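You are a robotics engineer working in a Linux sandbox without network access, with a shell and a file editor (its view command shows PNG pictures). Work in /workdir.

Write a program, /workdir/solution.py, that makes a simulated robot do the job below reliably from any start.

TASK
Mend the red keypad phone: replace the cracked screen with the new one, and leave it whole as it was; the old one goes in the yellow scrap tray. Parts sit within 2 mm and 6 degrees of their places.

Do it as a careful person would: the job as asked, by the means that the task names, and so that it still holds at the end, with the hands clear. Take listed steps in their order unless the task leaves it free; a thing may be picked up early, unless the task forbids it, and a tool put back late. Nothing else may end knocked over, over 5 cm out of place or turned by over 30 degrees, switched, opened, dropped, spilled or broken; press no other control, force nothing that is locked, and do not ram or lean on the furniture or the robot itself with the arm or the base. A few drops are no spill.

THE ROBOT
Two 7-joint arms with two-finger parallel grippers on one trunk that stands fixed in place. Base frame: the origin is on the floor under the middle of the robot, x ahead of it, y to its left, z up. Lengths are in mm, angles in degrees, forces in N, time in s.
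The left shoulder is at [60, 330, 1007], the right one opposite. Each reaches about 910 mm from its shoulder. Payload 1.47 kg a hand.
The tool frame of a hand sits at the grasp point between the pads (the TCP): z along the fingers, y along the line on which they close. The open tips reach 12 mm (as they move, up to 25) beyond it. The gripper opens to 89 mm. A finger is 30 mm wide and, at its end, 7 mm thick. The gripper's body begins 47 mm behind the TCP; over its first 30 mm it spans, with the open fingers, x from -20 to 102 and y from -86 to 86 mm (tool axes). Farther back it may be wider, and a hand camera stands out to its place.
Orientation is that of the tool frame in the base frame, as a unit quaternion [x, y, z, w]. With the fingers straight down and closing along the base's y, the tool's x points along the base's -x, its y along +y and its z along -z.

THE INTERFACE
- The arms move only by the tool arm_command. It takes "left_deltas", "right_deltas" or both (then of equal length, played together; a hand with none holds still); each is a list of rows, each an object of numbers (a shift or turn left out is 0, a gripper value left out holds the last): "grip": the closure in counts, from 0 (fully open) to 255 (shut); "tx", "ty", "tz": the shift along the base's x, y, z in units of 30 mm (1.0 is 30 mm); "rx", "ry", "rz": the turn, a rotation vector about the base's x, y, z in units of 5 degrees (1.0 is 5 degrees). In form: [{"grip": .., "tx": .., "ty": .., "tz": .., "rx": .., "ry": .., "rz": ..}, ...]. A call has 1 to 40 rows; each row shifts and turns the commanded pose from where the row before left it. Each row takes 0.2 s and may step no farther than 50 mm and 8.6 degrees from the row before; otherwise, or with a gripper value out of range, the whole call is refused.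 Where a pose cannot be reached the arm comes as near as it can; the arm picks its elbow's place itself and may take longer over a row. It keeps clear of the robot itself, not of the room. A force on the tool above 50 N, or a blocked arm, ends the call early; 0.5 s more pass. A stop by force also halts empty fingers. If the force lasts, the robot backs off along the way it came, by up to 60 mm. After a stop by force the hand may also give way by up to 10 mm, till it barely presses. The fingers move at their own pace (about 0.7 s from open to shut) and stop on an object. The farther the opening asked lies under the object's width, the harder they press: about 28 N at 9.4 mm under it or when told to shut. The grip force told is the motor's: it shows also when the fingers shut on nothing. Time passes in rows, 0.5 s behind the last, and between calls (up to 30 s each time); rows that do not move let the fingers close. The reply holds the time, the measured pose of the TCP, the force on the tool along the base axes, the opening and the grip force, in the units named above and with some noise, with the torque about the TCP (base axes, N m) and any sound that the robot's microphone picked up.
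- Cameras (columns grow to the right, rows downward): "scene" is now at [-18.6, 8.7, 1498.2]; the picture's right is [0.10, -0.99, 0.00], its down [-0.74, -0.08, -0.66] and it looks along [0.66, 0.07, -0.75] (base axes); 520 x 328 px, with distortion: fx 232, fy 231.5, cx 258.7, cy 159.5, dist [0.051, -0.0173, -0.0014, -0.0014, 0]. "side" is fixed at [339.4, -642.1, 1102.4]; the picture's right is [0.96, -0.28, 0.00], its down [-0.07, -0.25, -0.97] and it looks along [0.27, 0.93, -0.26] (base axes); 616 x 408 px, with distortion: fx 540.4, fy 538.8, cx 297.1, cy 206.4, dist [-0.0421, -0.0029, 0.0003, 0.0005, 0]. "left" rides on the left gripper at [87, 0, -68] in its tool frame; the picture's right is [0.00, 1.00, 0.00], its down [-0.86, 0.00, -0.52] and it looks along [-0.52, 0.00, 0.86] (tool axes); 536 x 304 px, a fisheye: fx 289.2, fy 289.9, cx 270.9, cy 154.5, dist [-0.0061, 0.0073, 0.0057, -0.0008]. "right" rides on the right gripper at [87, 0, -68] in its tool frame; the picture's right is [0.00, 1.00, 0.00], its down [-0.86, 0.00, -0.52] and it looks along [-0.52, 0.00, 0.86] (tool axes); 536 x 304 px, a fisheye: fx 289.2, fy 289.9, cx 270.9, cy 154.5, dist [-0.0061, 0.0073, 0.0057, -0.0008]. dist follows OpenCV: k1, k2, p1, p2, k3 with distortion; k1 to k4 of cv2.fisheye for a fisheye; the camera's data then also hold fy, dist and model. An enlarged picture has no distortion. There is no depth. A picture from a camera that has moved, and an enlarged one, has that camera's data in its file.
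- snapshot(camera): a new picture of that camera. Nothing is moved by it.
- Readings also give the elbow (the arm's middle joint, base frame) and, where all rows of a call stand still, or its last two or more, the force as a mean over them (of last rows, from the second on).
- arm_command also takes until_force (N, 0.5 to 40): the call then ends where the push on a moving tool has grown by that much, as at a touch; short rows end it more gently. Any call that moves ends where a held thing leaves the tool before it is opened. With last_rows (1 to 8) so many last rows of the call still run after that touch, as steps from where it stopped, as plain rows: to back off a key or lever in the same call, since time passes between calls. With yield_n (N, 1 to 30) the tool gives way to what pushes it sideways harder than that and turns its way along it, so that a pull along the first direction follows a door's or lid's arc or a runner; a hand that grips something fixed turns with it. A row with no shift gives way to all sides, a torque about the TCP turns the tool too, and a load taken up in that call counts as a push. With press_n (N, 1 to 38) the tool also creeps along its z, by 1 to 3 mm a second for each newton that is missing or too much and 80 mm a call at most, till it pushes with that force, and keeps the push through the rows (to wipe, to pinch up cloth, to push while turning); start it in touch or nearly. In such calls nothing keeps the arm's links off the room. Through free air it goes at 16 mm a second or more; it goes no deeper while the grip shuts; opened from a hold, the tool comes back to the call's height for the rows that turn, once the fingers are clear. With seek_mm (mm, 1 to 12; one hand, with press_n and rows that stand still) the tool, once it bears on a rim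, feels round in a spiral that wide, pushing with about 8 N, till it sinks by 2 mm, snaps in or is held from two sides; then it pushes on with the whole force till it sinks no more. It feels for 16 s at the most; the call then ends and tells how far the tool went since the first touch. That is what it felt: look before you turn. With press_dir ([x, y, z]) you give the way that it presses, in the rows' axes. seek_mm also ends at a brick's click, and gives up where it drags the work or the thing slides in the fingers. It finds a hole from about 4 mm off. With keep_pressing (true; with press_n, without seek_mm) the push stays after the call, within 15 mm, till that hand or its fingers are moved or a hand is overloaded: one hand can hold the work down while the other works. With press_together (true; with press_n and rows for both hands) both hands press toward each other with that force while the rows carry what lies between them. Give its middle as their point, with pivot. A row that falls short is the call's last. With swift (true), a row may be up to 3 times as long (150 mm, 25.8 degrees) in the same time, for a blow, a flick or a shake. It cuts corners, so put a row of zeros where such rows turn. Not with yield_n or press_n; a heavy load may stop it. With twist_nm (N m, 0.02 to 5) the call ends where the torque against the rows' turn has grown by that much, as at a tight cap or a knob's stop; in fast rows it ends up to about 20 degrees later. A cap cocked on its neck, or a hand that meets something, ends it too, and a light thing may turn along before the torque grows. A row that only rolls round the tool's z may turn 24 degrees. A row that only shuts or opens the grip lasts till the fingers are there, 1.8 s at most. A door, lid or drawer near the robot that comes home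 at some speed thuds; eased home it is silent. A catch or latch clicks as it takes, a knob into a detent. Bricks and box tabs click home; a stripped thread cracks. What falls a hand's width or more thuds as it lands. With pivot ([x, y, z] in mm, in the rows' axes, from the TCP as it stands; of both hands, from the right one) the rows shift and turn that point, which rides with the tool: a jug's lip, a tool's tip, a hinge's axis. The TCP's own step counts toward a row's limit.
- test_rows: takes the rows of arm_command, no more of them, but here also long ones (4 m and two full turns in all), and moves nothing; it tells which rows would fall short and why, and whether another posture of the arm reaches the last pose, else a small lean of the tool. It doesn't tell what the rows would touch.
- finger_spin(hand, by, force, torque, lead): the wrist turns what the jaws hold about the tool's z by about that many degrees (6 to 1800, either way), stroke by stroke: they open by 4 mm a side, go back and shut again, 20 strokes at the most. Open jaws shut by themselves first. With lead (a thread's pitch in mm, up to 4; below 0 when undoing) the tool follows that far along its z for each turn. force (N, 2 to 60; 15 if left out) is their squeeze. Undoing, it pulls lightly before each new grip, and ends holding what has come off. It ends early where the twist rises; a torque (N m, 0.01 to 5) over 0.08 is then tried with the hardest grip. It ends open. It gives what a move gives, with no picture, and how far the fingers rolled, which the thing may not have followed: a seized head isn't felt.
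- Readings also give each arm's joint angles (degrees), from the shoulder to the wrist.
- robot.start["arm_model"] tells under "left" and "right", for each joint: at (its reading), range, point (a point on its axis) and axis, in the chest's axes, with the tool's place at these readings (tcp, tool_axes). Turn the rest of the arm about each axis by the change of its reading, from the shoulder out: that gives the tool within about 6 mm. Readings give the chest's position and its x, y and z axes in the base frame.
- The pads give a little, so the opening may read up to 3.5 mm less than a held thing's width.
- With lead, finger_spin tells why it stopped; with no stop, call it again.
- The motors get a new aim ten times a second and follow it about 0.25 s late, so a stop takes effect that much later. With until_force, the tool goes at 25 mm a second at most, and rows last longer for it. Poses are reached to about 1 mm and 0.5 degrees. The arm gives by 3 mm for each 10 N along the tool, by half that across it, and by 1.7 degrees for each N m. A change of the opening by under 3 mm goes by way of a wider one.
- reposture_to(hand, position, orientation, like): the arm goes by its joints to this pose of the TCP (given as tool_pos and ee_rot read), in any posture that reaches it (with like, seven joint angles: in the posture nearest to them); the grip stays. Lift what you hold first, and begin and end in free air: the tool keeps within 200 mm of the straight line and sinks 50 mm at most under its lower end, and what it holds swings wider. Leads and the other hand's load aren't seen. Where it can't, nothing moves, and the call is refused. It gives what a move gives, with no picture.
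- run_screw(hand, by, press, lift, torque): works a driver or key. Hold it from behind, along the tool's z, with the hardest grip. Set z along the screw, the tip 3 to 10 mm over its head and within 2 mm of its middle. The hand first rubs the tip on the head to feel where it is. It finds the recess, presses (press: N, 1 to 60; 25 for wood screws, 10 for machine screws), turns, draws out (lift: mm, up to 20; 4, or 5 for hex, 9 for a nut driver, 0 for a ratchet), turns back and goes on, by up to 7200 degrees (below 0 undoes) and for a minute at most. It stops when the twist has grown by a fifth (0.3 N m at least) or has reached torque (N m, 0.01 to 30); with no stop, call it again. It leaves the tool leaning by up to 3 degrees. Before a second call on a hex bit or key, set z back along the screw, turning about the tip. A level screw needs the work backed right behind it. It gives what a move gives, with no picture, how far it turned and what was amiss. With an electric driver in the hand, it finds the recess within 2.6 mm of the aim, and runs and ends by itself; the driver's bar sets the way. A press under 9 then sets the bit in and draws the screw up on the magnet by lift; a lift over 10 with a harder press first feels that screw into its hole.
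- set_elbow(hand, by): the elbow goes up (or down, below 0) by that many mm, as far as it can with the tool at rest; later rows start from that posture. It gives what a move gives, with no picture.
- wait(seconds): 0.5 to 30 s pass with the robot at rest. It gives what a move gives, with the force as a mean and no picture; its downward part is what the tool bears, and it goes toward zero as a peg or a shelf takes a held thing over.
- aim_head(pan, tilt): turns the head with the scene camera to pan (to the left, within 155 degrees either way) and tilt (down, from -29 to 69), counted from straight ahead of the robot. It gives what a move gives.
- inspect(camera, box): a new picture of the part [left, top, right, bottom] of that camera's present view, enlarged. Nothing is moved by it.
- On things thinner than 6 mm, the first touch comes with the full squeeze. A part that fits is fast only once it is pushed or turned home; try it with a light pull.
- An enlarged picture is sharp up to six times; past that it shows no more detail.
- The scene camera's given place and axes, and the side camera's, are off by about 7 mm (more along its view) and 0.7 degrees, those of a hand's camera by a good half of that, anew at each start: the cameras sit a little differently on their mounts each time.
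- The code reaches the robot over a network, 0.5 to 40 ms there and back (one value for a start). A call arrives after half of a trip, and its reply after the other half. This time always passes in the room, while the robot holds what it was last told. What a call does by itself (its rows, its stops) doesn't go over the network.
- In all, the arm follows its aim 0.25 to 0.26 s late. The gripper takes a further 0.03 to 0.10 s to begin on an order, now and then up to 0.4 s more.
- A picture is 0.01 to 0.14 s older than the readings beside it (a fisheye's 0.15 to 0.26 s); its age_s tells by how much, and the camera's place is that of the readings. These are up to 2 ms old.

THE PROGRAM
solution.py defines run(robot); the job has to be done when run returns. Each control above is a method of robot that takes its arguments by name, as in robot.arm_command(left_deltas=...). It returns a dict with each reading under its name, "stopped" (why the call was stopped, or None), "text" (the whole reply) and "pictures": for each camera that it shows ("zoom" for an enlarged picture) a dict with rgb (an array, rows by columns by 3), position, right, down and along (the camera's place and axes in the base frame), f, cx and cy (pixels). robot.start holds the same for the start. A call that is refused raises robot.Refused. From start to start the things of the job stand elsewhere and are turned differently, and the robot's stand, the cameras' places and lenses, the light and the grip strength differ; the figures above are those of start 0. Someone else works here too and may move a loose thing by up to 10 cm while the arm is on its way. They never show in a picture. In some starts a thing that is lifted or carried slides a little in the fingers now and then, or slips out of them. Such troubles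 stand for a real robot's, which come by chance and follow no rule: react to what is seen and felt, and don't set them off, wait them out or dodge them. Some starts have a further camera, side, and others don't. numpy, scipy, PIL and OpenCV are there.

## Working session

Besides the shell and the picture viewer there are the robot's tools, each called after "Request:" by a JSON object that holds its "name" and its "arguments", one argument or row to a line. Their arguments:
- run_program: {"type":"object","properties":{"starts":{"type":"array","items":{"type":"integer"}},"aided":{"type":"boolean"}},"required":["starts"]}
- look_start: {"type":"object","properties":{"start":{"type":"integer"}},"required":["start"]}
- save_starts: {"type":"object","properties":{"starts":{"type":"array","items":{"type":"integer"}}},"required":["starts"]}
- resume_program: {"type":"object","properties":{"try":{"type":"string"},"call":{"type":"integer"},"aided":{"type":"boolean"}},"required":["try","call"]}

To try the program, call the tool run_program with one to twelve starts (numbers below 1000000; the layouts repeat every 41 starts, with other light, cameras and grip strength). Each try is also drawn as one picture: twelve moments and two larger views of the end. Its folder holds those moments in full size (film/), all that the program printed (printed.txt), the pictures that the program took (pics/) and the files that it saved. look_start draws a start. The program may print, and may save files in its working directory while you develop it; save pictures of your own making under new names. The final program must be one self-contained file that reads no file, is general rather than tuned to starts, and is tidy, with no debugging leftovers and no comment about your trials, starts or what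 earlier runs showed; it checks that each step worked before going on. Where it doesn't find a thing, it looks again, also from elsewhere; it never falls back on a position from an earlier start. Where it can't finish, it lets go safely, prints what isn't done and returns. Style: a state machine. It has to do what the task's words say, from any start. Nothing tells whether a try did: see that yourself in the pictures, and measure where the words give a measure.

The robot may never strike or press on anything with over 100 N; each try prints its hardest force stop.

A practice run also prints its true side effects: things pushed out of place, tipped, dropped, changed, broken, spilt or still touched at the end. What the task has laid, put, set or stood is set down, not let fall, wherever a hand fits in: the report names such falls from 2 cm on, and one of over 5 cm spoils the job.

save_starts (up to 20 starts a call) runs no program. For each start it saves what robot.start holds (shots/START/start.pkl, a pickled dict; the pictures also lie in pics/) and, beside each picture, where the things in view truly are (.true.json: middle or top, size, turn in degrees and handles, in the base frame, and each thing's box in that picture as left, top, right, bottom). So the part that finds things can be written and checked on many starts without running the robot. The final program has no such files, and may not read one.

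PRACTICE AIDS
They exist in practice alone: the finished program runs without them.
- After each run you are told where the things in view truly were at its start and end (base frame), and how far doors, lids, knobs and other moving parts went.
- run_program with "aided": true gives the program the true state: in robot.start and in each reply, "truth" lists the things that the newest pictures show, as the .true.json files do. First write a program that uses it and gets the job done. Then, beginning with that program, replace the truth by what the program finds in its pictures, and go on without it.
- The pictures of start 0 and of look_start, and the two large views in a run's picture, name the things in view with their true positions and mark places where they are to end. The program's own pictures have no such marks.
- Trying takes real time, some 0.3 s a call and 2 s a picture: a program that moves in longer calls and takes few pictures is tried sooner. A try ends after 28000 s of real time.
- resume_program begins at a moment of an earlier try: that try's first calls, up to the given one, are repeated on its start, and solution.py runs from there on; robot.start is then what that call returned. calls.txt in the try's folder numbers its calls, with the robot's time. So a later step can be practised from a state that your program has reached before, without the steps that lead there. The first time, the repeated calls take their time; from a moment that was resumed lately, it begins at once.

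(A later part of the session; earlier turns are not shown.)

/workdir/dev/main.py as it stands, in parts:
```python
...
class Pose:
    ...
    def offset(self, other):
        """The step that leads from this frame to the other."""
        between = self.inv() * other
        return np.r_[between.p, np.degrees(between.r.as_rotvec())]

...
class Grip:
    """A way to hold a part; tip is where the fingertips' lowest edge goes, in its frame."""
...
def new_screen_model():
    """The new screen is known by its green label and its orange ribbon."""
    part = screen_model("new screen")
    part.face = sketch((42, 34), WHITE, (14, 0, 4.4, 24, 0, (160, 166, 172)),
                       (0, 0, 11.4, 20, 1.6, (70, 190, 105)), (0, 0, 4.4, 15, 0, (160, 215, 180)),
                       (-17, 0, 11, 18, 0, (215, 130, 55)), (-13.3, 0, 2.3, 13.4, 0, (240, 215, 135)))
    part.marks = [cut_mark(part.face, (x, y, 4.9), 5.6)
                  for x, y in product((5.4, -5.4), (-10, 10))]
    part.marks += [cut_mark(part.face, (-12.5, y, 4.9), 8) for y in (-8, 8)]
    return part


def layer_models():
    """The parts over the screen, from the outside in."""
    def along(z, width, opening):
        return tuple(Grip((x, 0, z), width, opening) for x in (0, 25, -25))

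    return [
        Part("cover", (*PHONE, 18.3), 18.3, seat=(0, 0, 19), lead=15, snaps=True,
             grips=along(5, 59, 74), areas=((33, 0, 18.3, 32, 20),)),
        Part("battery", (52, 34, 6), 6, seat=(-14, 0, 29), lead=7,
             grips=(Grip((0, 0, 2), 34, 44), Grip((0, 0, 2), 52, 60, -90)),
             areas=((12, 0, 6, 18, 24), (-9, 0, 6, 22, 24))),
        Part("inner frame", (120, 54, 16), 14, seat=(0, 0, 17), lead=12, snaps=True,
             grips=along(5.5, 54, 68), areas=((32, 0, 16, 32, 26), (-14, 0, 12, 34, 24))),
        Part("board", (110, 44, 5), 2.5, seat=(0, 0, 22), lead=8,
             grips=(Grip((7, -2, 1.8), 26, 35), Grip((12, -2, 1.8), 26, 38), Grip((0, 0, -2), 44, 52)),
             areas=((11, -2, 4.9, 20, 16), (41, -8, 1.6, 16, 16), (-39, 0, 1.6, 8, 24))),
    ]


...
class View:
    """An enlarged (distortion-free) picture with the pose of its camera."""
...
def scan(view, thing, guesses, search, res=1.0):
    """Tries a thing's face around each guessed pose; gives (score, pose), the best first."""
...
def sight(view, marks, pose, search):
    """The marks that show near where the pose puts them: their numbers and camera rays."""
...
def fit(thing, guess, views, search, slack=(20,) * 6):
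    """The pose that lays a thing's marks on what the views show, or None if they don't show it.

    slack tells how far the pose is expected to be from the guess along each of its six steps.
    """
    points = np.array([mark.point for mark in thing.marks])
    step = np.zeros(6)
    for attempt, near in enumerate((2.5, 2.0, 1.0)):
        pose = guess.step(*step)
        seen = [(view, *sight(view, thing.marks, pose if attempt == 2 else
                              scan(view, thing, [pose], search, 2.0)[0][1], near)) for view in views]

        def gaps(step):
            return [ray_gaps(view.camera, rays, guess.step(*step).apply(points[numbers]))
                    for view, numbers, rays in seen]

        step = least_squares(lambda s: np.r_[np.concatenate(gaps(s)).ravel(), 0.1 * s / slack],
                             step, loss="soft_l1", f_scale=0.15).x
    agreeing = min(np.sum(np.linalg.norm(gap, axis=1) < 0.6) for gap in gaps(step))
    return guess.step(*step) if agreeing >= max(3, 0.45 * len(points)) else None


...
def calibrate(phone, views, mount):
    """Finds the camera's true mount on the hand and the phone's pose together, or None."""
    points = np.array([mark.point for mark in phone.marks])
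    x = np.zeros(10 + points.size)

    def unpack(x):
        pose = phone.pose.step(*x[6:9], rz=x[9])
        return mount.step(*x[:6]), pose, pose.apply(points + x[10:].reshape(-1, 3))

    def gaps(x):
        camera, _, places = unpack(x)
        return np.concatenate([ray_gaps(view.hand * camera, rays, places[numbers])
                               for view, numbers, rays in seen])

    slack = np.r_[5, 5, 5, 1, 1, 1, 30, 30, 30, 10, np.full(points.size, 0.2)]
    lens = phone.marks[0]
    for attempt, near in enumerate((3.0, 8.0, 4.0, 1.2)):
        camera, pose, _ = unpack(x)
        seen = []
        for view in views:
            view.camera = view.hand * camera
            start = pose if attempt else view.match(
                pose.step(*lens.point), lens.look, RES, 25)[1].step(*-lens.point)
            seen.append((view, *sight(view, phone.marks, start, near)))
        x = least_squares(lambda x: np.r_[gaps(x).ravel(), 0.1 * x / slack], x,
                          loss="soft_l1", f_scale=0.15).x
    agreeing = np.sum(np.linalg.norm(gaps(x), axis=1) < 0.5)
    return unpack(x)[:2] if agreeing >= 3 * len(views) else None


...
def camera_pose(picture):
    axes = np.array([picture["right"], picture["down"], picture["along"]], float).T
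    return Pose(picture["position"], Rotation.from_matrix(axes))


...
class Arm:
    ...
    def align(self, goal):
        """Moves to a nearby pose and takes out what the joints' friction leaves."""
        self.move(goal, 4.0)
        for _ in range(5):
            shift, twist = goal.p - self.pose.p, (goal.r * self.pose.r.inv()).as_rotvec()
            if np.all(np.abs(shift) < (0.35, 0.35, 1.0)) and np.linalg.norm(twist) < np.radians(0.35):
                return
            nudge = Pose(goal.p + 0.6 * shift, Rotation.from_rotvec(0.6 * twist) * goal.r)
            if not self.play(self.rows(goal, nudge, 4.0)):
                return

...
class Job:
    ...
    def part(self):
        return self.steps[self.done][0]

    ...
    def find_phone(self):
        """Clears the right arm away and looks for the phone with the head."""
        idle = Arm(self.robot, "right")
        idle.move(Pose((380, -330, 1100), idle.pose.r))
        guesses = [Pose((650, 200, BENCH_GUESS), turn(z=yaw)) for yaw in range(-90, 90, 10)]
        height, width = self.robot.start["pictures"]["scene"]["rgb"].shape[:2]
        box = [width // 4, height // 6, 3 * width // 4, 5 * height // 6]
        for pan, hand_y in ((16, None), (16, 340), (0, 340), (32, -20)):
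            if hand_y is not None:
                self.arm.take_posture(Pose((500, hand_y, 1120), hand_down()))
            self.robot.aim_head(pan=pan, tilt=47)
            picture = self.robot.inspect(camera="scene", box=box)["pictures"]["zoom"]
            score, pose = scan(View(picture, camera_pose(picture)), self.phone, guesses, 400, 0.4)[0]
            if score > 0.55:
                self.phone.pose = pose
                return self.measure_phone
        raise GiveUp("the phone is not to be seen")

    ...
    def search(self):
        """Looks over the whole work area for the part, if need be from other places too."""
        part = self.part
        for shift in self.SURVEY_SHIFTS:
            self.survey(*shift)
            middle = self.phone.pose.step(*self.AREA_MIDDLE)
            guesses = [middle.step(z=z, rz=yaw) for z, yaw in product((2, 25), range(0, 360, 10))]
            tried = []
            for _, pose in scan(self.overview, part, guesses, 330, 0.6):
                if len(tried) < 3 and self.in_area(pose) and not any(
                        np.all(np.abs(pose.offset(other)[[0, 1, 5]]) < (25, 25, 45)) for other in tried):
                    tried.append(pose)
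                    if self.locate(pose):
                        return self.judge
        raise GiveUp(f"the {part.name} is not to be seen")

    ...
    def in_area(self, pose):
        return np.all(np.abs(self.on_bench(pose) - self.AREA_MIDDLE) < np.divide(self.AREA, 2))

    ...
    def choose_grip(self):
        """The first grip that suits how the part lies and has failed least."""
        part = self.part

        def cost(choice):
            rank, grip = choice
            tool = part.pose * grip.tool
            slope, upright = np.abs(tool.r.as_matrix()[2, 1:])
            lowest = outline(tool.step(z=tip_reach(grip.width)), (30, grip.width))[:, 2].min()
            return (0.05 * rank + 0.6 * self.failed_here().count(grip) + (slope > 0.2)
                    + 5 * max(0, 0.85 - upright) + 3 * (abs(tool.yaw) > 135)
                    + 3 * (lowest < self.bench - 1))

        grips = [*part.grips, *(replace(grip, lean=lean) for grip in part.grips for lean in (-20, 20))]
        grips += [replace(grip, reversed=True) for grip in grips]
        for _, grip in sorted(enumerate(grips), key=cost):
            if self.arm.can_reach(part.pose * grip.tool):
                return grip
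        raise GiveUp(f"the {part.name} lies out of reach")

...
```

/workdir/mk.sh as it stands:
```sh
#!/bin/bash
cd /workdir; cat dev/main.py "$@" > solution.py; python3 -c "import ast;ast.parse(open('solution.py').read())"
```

```bash
cd /workdir && python3 - <<'E'
s=open('dev/main.py').read()
def rep(a,b,n=1):
    global s
    assert s.count(a)==n,(a,s.count(a))
    s=s.replace(a,b)
rep("""                       (-17, 0, 11, 18, 0, (215, 130, 55)), (-13.3, 0, 2.3, 13.4, 0, (240, 215, 135)))
""","""                       (-17, 0, 11, 18, 0, (215, 130, 55)),
                       (-13.3, 0, 2.3, 13.4, 0, (240, 215, 135)))
""")
rep("""Grip((12, -2, 1.8), 26, 38), Grip((0, 0, -2), 44, 52)),
""","""Grip((12, -2, 1.8), 26, 38),
                    Grip((0, 0, -2), 44, 52)),
""")
rep("""        seen = [(view, *sight(view, thing.marks, pose if attempt == 2 else
                              scan(view, thing, [pose], search, 2.0)[0][1], near)) for view in views]
""","""        seen = []
        for view in views:
            start = pose if attempt == 2 else scan(view, thing, [pose], search, 2.0)[0][1]
            seen.append((view, *sight(view, thing.marks, start, near)))
""")
rep("""            if np.all(np.abs(shift) < (0.35, 0.35, 1.0)) and np.linalg.norm(twist) < np.radians(0.35):
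""","""            if np.all(np.abs([*shift, np.degrees(np.linalg.norm(twist))]) < (0.35, 0.35, 1, 0.35)):
""")
rep("""            score, pose = scan(View(picture, camera_pose(picture)), self.phone, guesses, 400, 0.4)[0]
""","""            view = View(picture, camera_pose(picture))
            score, pose = scan(view, self.phone, guesses, 400, 0.4)[0]
""")
rep("""                if len(tried) < 3 and self.in_area(pose) and not any(
                        np.all(np.abs(pose.offset(other)[[0, 1, 5]]) < (25, 25, 45)) for other in tried):
""","""                apart = [np.abs(pose.offset(other)[[0, 1, 5]]) > (25, 25, 45) for other in tried]
                if len(tried) < 3 and self.in_area(pose) and all(map(any, apart)):
""")
rep("""        grips = [*part.grips, *(replace(grip, lean=lean) for grip in part.grips for lean in (-20, 20))]
""","""        grips = list(part.grips)
        grips += [replace(grip, lean=lean) for grip in grips for lean in (-20, 20)]
""")
open('dev/main.py','w').write(s)
E
awk 'length>100{print FILENAME": "FNR": "length": "$0}' dev/main.py; ./mk.sh; cmp solution.py dev/main.py && echo clean
```

```text
clean
```

Request:
{"name": "run_program", "arguments": {
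  "starts": [20,21,22,23,24,25]
}}

```text
start 20: the program ran to its end; ended at 575 s after 518 calls; force stops 0; side effects: none; picture: runs/028_start20/film.png
truly, at the start (base frame, mm): new screen middle [459.0, 187.0, 742.0], turned -110.0 degrees; red front shell middle [600.0, 210.0, 760.0], turned -90.0 degrees; red battery cover middle [600.0, 210.0, 768.0], turned -90.0 degrees; yellow scrap tray top [620.0, 45.0, 744.0], turned -90.0 degrees; kitchen scale middle [500.0, -200.0, 787.0], turned -90.0 degrees; kitchen scale tare button middle [414.0, -255.0, 797.0], slid to -0.0 (shut 0.0, open 2.0); top left small parts cabinet drawer middle [705.0, -180.0, 1026.0], slid to 0.0 (shut 0.0, open 125.0); second left small parts cabinet drawer middle [705.0, -180.0, 953.0], slid to 0.0 (shut 0.0, open 125.0); third left small parts cabinet drawer middle [705.0, -180.0, 880.0], slid to 0.0 (shut 0.0, open 125.0); yellow scrap tray middle [620.0, 45.0, 752.0], turned -90.0 degrees; bottom left small parts cabinet drawer middle [705.0, -180.0, 807.0], slid to 0.0 (shut 0.0, open 125.0)
truly, at the end (base frame, mm): new screen middle [623.0, 210.0, 759.0], turned -90.0 degrees; red front shell middle [600.0, 210.0, 760.0], turned -90.0 degrees; red battery cover middle [600.0, 210.0, 768.0], turned -90.0 degrees; cracked screen middle [619.0, 41.0, 746.0], turned -90.0 degrees; yellow scrap tray top [620.0, 45.0, 744.0], turned -90.0 degrees; phone leaflet middle [830.0, 237.0, 873.0], turned -87.0 degrees; kitchen scale tare button middle [414.0, -255.0, 797.0], slid to -0.0 (shut 0.0, open 2.0); yellow scrap tray middle [620.0, 45.0, 752.0], turned -90.0 degrees; kitchen scale middle [500.0, -200.0, 787.0], turned -90.0 degrees;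 top left small parts cabinet drawer middle [705.0, -180.0, 1026.0], slid to 0.0 (shut 0.0, open 125.0); second left small parts cabinet drawer middle [705.0, -180.0, 953.0], slid to 0.0 (shut 0.0, open 125.0); third left small parts cabinet drawer middle [705.0, -180.0, 880.0], slid to 0.0 (shut 0.0, open 125.0); second second small parts cabinet drawer middle [802.0, -180.0, 953.0], slid to 0.0 (shut 0.0, open 125.0)
truly, parts that move: kitchen scale tare button slides from 0 (shut) to 2 (open) mm: -0 at the start, -0 to -0 on the way, -0 at the end; top left small parts cabinet drawer slides from 0 (shut) to 125 (open) mm: 0 at the start, 0 to 0 on the way, 0 at the end; second left small parts cabinet drawer slides from 0 (shut) to 125 (open) mm: 0 at the start, 0 to 0 on the way, 0 at the end; third left small parts cabinet drawer slides from 0 (shut) to 125 (open) mm: 0 at the start, 0 to 0 on the way, 0 at the end; bottom left small parts cabinet drawer slides from 0 (shut) to 125 (open) mm: 0 at the start, 0 to 0 on the way, 0 at the end; top left drawer slides from 0 (shut) to 280 (open) mm: 0 at the start, 0 to 0 on the way, 0 at the end; lower left drawer slides from 0 (shut) to 280 (open) mm: 0 at the start, 0 to 0 on the way, 0 at the end; second second small parts cabinet drawer slides from 0 (shut) to 125 (open) mm: 0 at the start, 0 to 0 on the way, 0 at the end
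phone found at [600.1 210.  739.9]
cover: slipped out of the fingers
cover: on the bench
battery: on the bench
inner frame: on the bench
board: on the bench
cracked screen: in the tray
new screen: not seen where it was
new screen: in the phone
board: in the phone
inner frame: in the phone
battery: in the phone
cover: in the phone
the phone is mended

start 21: the program ran to its end; ended at 560 s after 512 calls; force stops 0; side effects: none; picture: runs/028_start21/film.png
truly, at the start (base frame, mm): new screen middle [475.0, 124.0, 742.0], turned -121.0 degrees; red front shell middle [650.0, 160.0, 760.0], turned -90.0 degrees; red battery cover middle [650.0, 160.0, 768.0], turned -90.0 degrees; yellow scrap tray top [611.0, 2.0, 744.0], turned 98.0 degrees; kitchen scale tare button middle [464.0, -305.0, 797.0], slid to -0.0 (shut 0.0, open 2.0); kitchen scale middle [550.0, -250.0, 787.0], turned -90.0 degrees; yellow scrap tray middle [611.0, 2.0, 752.0], turned 98.0 degrees; third left small parts cabinet drawer middle [755.0, -230.0, 880.0], slid to 0.0 (shut 0.0, open 125.0)
truly, at the end (base frame, mm): new screen middle [673.0, 159.0, 759.0], turned -90.0 degrees; red front shell middle [650.0, 160.0, 760.0], turned -90.0 degrees; red battery cover middle [650.0, 160.0, 768.0], turned -90.0 degrees; cracked screen middle [611.0, -2.0, 746.0], turned -90.0 degrees; yellow scrap tray top [612.0, 2.0, 744.0], turned 98.0 degrees; kitchen scale tare button middle [464.0, -305.0, 797.0], slid to -0.0 (shut 0.0, open 2.0); phone leaflet middle [909.0, 183.0, 873.0], turned -88.0 degrees; yellow scrap tray middle [612.0, 2.0, 752.0], turned 98.0 degrees; kitchen scale middle [550.0, -250.0, 787.0], turned -90.0 degrees; second left small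 parts cabinet drawer middle [755.0, -230.0, 953.0], slid to 0.0 (shut 0.0, open 125.0); third left small parts cabinet drawer middle [755.0, -230.0, 880.0], slid to 0.0 (shut 0.0, open 125.0); second second small parts cabinet drawer middle [852.0, -230.0, 953.0], slid to 0.0 (shut 0.0, open 125.0)
truly, parts that move: kitchen scale tare button slides from 0 (shut) to 2 (open) mm: -0 at the start, -0 to -0 on the way, -0 at the end; third left small parts cabinet drawer slides from 0 (shut) to 125 (open) mm: 0 at the start, 0 to 0 on the way, 0 at the end; bottom left small parts cabinet drawer slides from 0 (shut) to 125 (open) mm: 0 at the start, 0 to 0 on the way, 0 at the end; top left drawer slides from 0 (shut) to 280 (open) mm: 0 at the start, 0 to 0 on the way, 0 at the end; lower left drawer slides from 0 (shut) to 280 (open) mm: 0 at the start, 0 to 0 on the way, 0 at the end; second left small parts cabinet drawer slides from 0 (shut) to 125 (open) mm: 0 at the start, 0 to 0 on the way, 0 at the end; second second small parts cabinet drawer slides from 0 (shut) to 125 (open) mm: 0 at the start, 0 to 0 on the way, 0 at the end
phone found at [650.1 159.9 740.4]
cover: on the bench
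battery: on the bench
inner frame: on the bench
board: on the bench
cracked screen: in the tray
new screen: in the phone
board: in the phone
inner frame: not seen where it was
inner frame: in the phone
battery: in the phone
cover: in the phone
the phone is mended

start 22: the program ran to its end; ended at 544 s after 493 calls; force stops 0; side effects: none; picture: runs/028_start22/film.png
truly, at the start (base frame, mm): new screen middle [558.0, 71.0, 751.0], turned -87.0 degrees; red front shell middle [700.0, 210.0, 760.0], turned -90.0 degrees; red battery cover middle [700.0, 210.0, 768.0], turned -90.0 degrees; yellow scrap tray top [550.0, 190.0, 744.0], turned 7.0 degrees; kitchen scale middle [600.0, -200.0, 787.0], turned -90.0 degrees; kitchen scale tare button middle [514.0, -255.0, 797.0], slid to -0.0 (shut 0.0, open 2.0); top left small parts cabinet drawer middle [804.0, -180.0, 1026.0], slid to 0.0 (shut 0.0, open 125.0); second left small parts cabinet drawer middle [804.0, -180.0, 953.0], slid to 0.0 (shut 0.0, open 125.0); yellow scrap tray middle [550.0, 190.0, 752.0], turned 7.0 degrees; third left small parts cabinet drawer middle [804.0, -180.0, 880.0], slid to 0.0 (shut 0.0, open 125.0); bottom left small parts cabinet drawer middle [804.0, -180.0, 807.0], slid to 0.0 (shut 0.0, open 125.0); top left drawer middle [575.0, -266.0, 649.0], slid to 0.0 (shut 0.0, open 280.0)
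truly, at the end (base frame, mm): new screen middle [723.0, 210.0, 759.0], turned -90.0 degrees; red front shell middle [700.0, 210.0, 760.0], turned -90.0 degrees; red battery cover middle [700.0, 210.0, 768.0], turned -90.0 degrees; cracked screen middle [549.0, 190.0, 746.0], turned -90.0 degrees; yellow scrap tray top [550.0, 190.0, 744.0], turned 7.0 degrees; kitchen scale tare button middle [514.0, -255.0, 797.0], slid to -0.0 (shut 0.0, open 2.0); phone leaflet middle [973.0, 219.0, 873.0], turned -91.0 degrees; yellow scrap tray middle [550.0, 190.0, 752.0], turned 7.0 degrees; kitchen scale middle [600.0, -200.0, 787.0], turned -90.0 degrees; top left small parts cabinet drawer middle [804.0, -180.0, 1026.0], slid to 0.0 (shut 0.0, open 125.0); second left small parts cabinet drawer middle [804.0, -180.0, 953.0], slid to 0.0 (shut 0.0, open 125.0); third left small parts cabinet drawer middle [804.0, -180.0, 880.0], slid to 0.0 (shut 0.0, open 125.0); second second small parts cabinet drawer middle [901.0, -180.0, 953.0], slid to 0.0 (shut 0.0, open 125.0)
truly, parts that move: kitchen scale tare button slides from 0 (shut) to 2 (open) mm: -0 at the start, -0 to -0 on the way, -0 at the end; top left small parts cabinet drawer slides from 0 (shut) to 125 (open) mm: 0 at the start, 0 to 0 on the way, 0 at the end; second left small parts cabinet drawer slides from 0 (shut) to 125 (open) mm: 0 at the start, 0 to 0 on the way, 0 at the end; third left small parts cabinet drawer slides from 0 (shut) to 125 (open) mm: 0 at the start, 0 to 0 on the way, 0 at the end; bottom left small parts cabinet drawer slides from 0 (shut) to 125 (open) mm: 0 at the start, 0 to 0 on the way, 0 at the end; top left drawer slides from 0 (shut) to 280 (open) mm: 0 at the start, 0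 to 0 on the way, 0 at the end; lower left drawer slides from 0 (shut) to 280 (open) mm: 0 at the start, 0 to 0 on the way, 0 at the end; second second small parts cabinet drawer slides from 0 (shut) to 125 (open) mm: 0 at the start, 0 to 0 on the way, 0 at the end
phone found at [700.1 210.  740. ]
cover: on the bench
battery: on the bench
inner frame: on the bench
board: on the bench
cracked screen: in the tray
new screen: in the phone
board: in the phone
inner frame: in the phone
battery: in the phone
cover: in the phone
the phone is mended

start 23: the program ran to its end; ended at 564 s after 518 calls; force stops 0; side effects: none; picture: runs/028_start23/film.png
truly, at the start (base frame, mm): new screen middle [498.0, 111.0, 742.0], turned -65.0 degrees; red front shell middle [650.0, 160.0, 760.0], turned -90.0 degrees; red battery cover middle [650.0, 160.0, 768.0], turned -90.0 degrees; yellow scrap tray top [632.0, 19.0, 744.0], turned -152.0 degrees; kitchen scale tare button middle [464.0, -305.0, 797.0], slid to -0.0 (shut 0.0, open 2.0); kitchen scale middle [550.0, -250.0, 787.0], turned -90.0 degrees; yellow scrap tray middle [632.0, 19.0, 752.0], turned -152.0 degrees; third left small parts cabinet drawer middle [755.0, -230.0, 880.0], slid to 0.0 (shut 0.0, open 125.0)
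truly, at the end (base frame, mm): new screen middle [673.0, 160.0, 759.0], turned -90.0 degrees; red front shell middle [650.0, 160.0, 760.0], turned -90.0 degrees; red battery cover middle [650.0, 160.0, 768.0], turned -90.0 degrees; cracked screen middle [631.0, 16.0, 746.0], turned -90.0 degrees; yellow scrap tray top [632.0, 19.0, 744.0], turned -152.0 degrees; kitchen scale tare button middle [464.0, -305.0, 797.0], slid to -0.0 (shut 0.0, open 2.0); yellow scrap tray middle [632.0, 19.0, 752.0], turned -152.0 degrees; phone leaflet middle [936.0, 120.0, 873.0], turned -91.0 degrees; kitchen scale middle [550.0, -250.0, 787.0], turned -90.0 degrees; second left small parts cabinet drawer middle [755.0, -230.0, 953.0], slid to 0.0 (shut 0.0, open 125.0); third left small parts cabinet drawer middle [755.0, -230.0, 880.0], slid to 0.0 (shut 0.0, open 125.0)
truly, parts that move: kitchen scale tare button slides from 0 (shut) to 2 (open) mm: -0 at the start, -0 to -0 on the way, -0 at the end; third left small parts cabinet drawer slides from 0 (shut) to 125 (open) mm: 0 at the start, 0 to 0 on the way, 0 at the end; bottom left small parts cabinet drawer slides from 0 (shut) to 125 (open) mm: 0 at the start, 0 to 0 on the way, 0 at the end; top left drawer slides from 0 (shut) to 280 (open) mm: 0 at the start, 0 to 0 on the way, 0 at the end; lower left drawer slides from 0 (shut) to 280 (open) mm: 0 at the start, 0 to 0 on the way, 0 at the end; second left small parts cabinet drawer slides from 0 (shut) to 125 (open) mm: 0 at the start, 0 to 0 on the way, 0 at the end
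phone found at [649.9 159.9 740.2]
cover: on the bench
battery: on the bench
inner frame: on the bench
board: on the bench
cracked screen: in the tray
new screen: in the phone
board: slipped out of the fingers
board: in the phone
inner frame: in the phone
battery: in the phone
cover: in the phone
the phone is mended

start 24: the program ran to its end; ended at 563 s after 518 calls; force stops 0; side effects: none; picture: runs/028_start24/film.png
truly, at the start (base frame, mm): new screen middle [467.0, 187.0, 742.0], turned -77.0 degrees; red front shell middle [650.0, 260.0, 760.0], turned -90.0 degrees; red battery cover middle [650.0, 260.0, 768.0], turned -90.0 degrees; yellow scrap tray top [623.0, 119.0, 744.0], turned -88.0 degrees; kitchen scale middle [550.0, -150.0, 787.0], turned -90.0 degrees; kitchen scale tare button middle [464.0, -205.0, 797.0], slid to -0.0 (shut 0.0, open 2.0); yellow scrap tray middle [623.0, 119.0, 752.0], turned -88.0 degrees; top left drawer middle [525.0, -216.0, 649.0], slid to 0.0 (shut 0.0, open 280.0)
truly, at the end (base frame, mm): new screen middle [673.0, 259.0, 759.0], turned -90.0 degrees; red front shell middle [650.0, 260.0, 760.0], turned -90.0 degrees; red battery cover middle [650.0, 260.0, 768.0], turned -90.0 degrees; cracked screen middle [622.0, 117.0, 746.0], turned -90.0 degrees; yellow scrap tray top [623.0, 119.0, 744.0], turned -88.0 degrees; kitchen scale tare button middle [464.0, -205.0, 797.0], slid to -0.0 (shut 0.0, open 2.0); yellow scrap tray middle [623.0, 119.0, 752.0], turned -88.0 degrees; phone leaflet middle [921.0, 249.0, 873.0], turned -97.0 degrees; kitchen scale middle [550.0, -150.0, 787.0], turned -90.0 degrees; top left small parts cabinet drawer middle [754.0, -130.0,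 1026.0], slid to 0.0 (shut 0.0, open 125.0); second left small parts cabinet drawer middle [754.0, -130.0, 953.0], slid to 0.0 (shut 0.0, open 125.0); rose gold phone middle [466.0, -615.0, 783.0], turned -17.0 degrees; black pen middle [527.0, -588.0, 784.0], turned -17.0 degrees; third left small parts cabinet drawer middle [754.0, -130.0, 880.0], slid to 0.0 (shut 0.0, open 125.0); dark green phone middle [470.0, -633.0, 790.0], turned -25.0 degrees; second second small parts cabinet drawer middle [851.0, -130.0, 953.0], slid to 0.0 (shut 0.0, open 125.0)
truly, parts that move: kitchen scale tare button slides from 0 (shut) to 2 (open) mm: -0 at the start, -0 to -0 on the way, -0 at the end; top left drawer slides from 0 (shut) to 280 (open) mm: 0 at the start, 0 to 0 on the way, 0 at the end; lower left drawer slides from 0 (shut) to 280 (open) mm: 0 at the start, 0 to 0 on the way, 0 at the end; top left small parts cabinet drawer slides from 0 (shut) to 125 (open) mm: 0 at the start, 0 to 0 on the way, 0 at the end; second left small parts cabinet drawer slides from 0 (shut) to 125 (open) mm: 0 at the start, 0 to 0 on the way, 0 at the end; third left small parts cabinet drawer slides from 0 (shut) to 125 (open) mm: 0 at the start, 0 to 0 on the way, 0 at the end; second second small parts cabinet drawer slides from 0 (shut) to 125 (open) mm: 0 at the start, 0 to 0 on the way, 0 at the end
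phone found at [649.9 259.9 740. ]
cover: on the bench
battery: on the bench
inner frame: slipped out of the fingers
inner frame: on the bench
board: on the bench
cracked screen: in the tray
new screen: in the phone
board: in the phone
inner frame: in the phone
battery: in the phone
cover: in the phone
the phone is mended

start 25: the program ran to its end; ended at 608 s after 553 calls; force stops 0; side effects: none; picture: runs/028_start25/film.png
truly, at the start (base frame, mm): new screen middle [442.0, 144.0, 742.0], turned -78.0 degrees; red front shell middle [600.0, 160.0, 760.0], turned -90.0 degrees; red battery cover middle [600.0, 160.0, 768.0], turned -90.0 degrees; yellow scrap tray top [576.0, 10.0, 744.0], turned -168.0 degrees; kitchen scale middle [500.0, -250.0, 787.0], turned -90.0 degrees; kitchen scale tare button middle [414.0, -305.0, 797.0], slid to -0.0 (shut 0.0, open 2.0); yellow scrap tray middle [576.0, 10.0, 752.0], turned -168.0 degrees
truly, at the end (base frame, mm): new screen middle [623.0, 160.0, 759.0], turned -90.0 degrees; red front shell middle [600.0, 160.0, 760.0], turned -90.0 degrees; red battery cover middle [600.0, 160.0, 768.0], turned -90.0 degrees; cracked screen middle [575.0, 8.0, 746.0], turned -90.0 degrees; yellow scrap tray top [577.0, 10.0, 744.0], turned -168.0 degrees; kitchen scale tare button middle [414.0, -305.0, 797.0], slid to -0.0 (shut 0.0, open 2.0); phone leaflet middle [837.0, 246.0, 873.0], turned -88.0 degrees; yellow scrap tray middle [577.0, 10.0, 752.0], turned -168.0 degrees; kitchen scale middle [500.0, -250.0, 787.0], turned -90.0 degrees; second left small parts cabinet drawer middle [704.0, -230.0, 953.0], slid to 0.0 (shut 0.0, open 125.0); third left small parts cabinet drawer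 middle [704.0, -230.0, 880.0], slid to 0.0 (shut 0.0, open 125.0); second second small parts cabinet drawer middle [801.0, -230.0, 953.0], slid to 0.0 (shut 0.0, open 125.0); bottom left small parts cabinet drawer middle [704.0, -230.0, 807.0], slid to 0.0 (shut 0.0, open 125.0)
truly, parts that move: kitchen scale tare button slides from 0 (shut) to 2 (open) mm: -0 at the start, -0 to -0 on the way, -0 at the end; top left drawer slides from 0 (shut) to 280 (open) mm: 0 at the start, 0 to 0 on the way, 0 at the end; lower left drawer slides from 0 (shut) to 280 (open) mm: 0 at the start, 0 to 0 on the way, 0 at the end; second left small parts cabinet drawer slides from 0 (shut) to 125 (open) mm: 0 at the start, 0 to 0 on the way, 0 at the end; third left small parts cabinet drawer slides from 0 (shut) to 125 (open) mm: 0 at the start, 0 to 0 on the way, 0 at the end; second second small parts cabinet drawer slides from 0 (shut) to 125 (open) mm: 0 at the start, 0 to 0 on the way, 0 at the end; bottom left small parts cabinet drawer slides from 0 (shut) to 125 (open) mm: 0 at the start, 0 to 0 on the way, 0 at the end
phone found at [600.3 159.8 739.9]
cover: on the bench
battery: on the bench
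inner frame: on the bench
board: on the bench
cracked screen: in the tray
new screen: in the phone
board: in the phone
inner frame: in the phone
battery: in the phone
cover: sits askew in the fingers
cover: in the phone
the phone is mended
```

View /workdir/runs/028_start22/film.png

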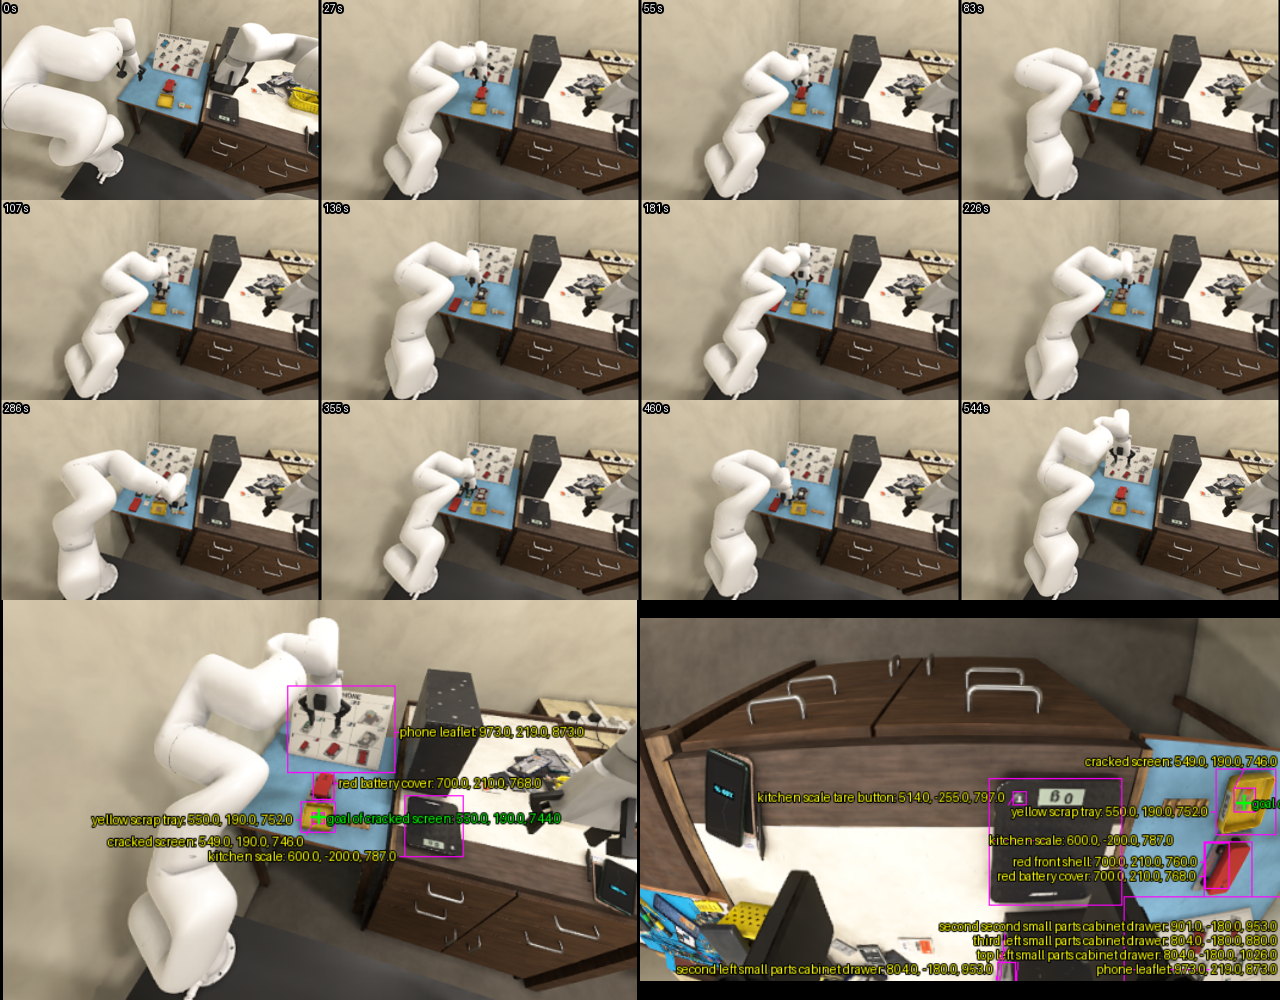

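```bash
cd /workdir && ls runs/028_start22 runs/028_start22/film; ls runs/028_start22/pics | tail -5; cat runs/028_start22/printed.txt | tail -5; tail -5 runs/028_start22/calls.txt | cut -c1-200
```

```text
runs/028_start22:
calls.txt
film
film.png
pics
printed.txt
solution.py

runs/028_start22/film:
00_0s.png
01_27s.png
02_55s.png
03_83s.png
04_107s.png
05_136s.png
06_181s.png
07_226s.png
08_286s.png
09_355s.png
10_460s.png
11_544s.png
522_zoom.png
533_zoom.json
533_zoom.png
537_zoom.json
537_zoom.png
board: in the phone
inner frame: in the phone
battery: in the phone
cover: in the phone
the phone is mended
489 540.2 s arm_command
490 541.2 s wait
491 541.3 s inspect
492 542.9 s arm_command
493 544.5 s arm_command
```

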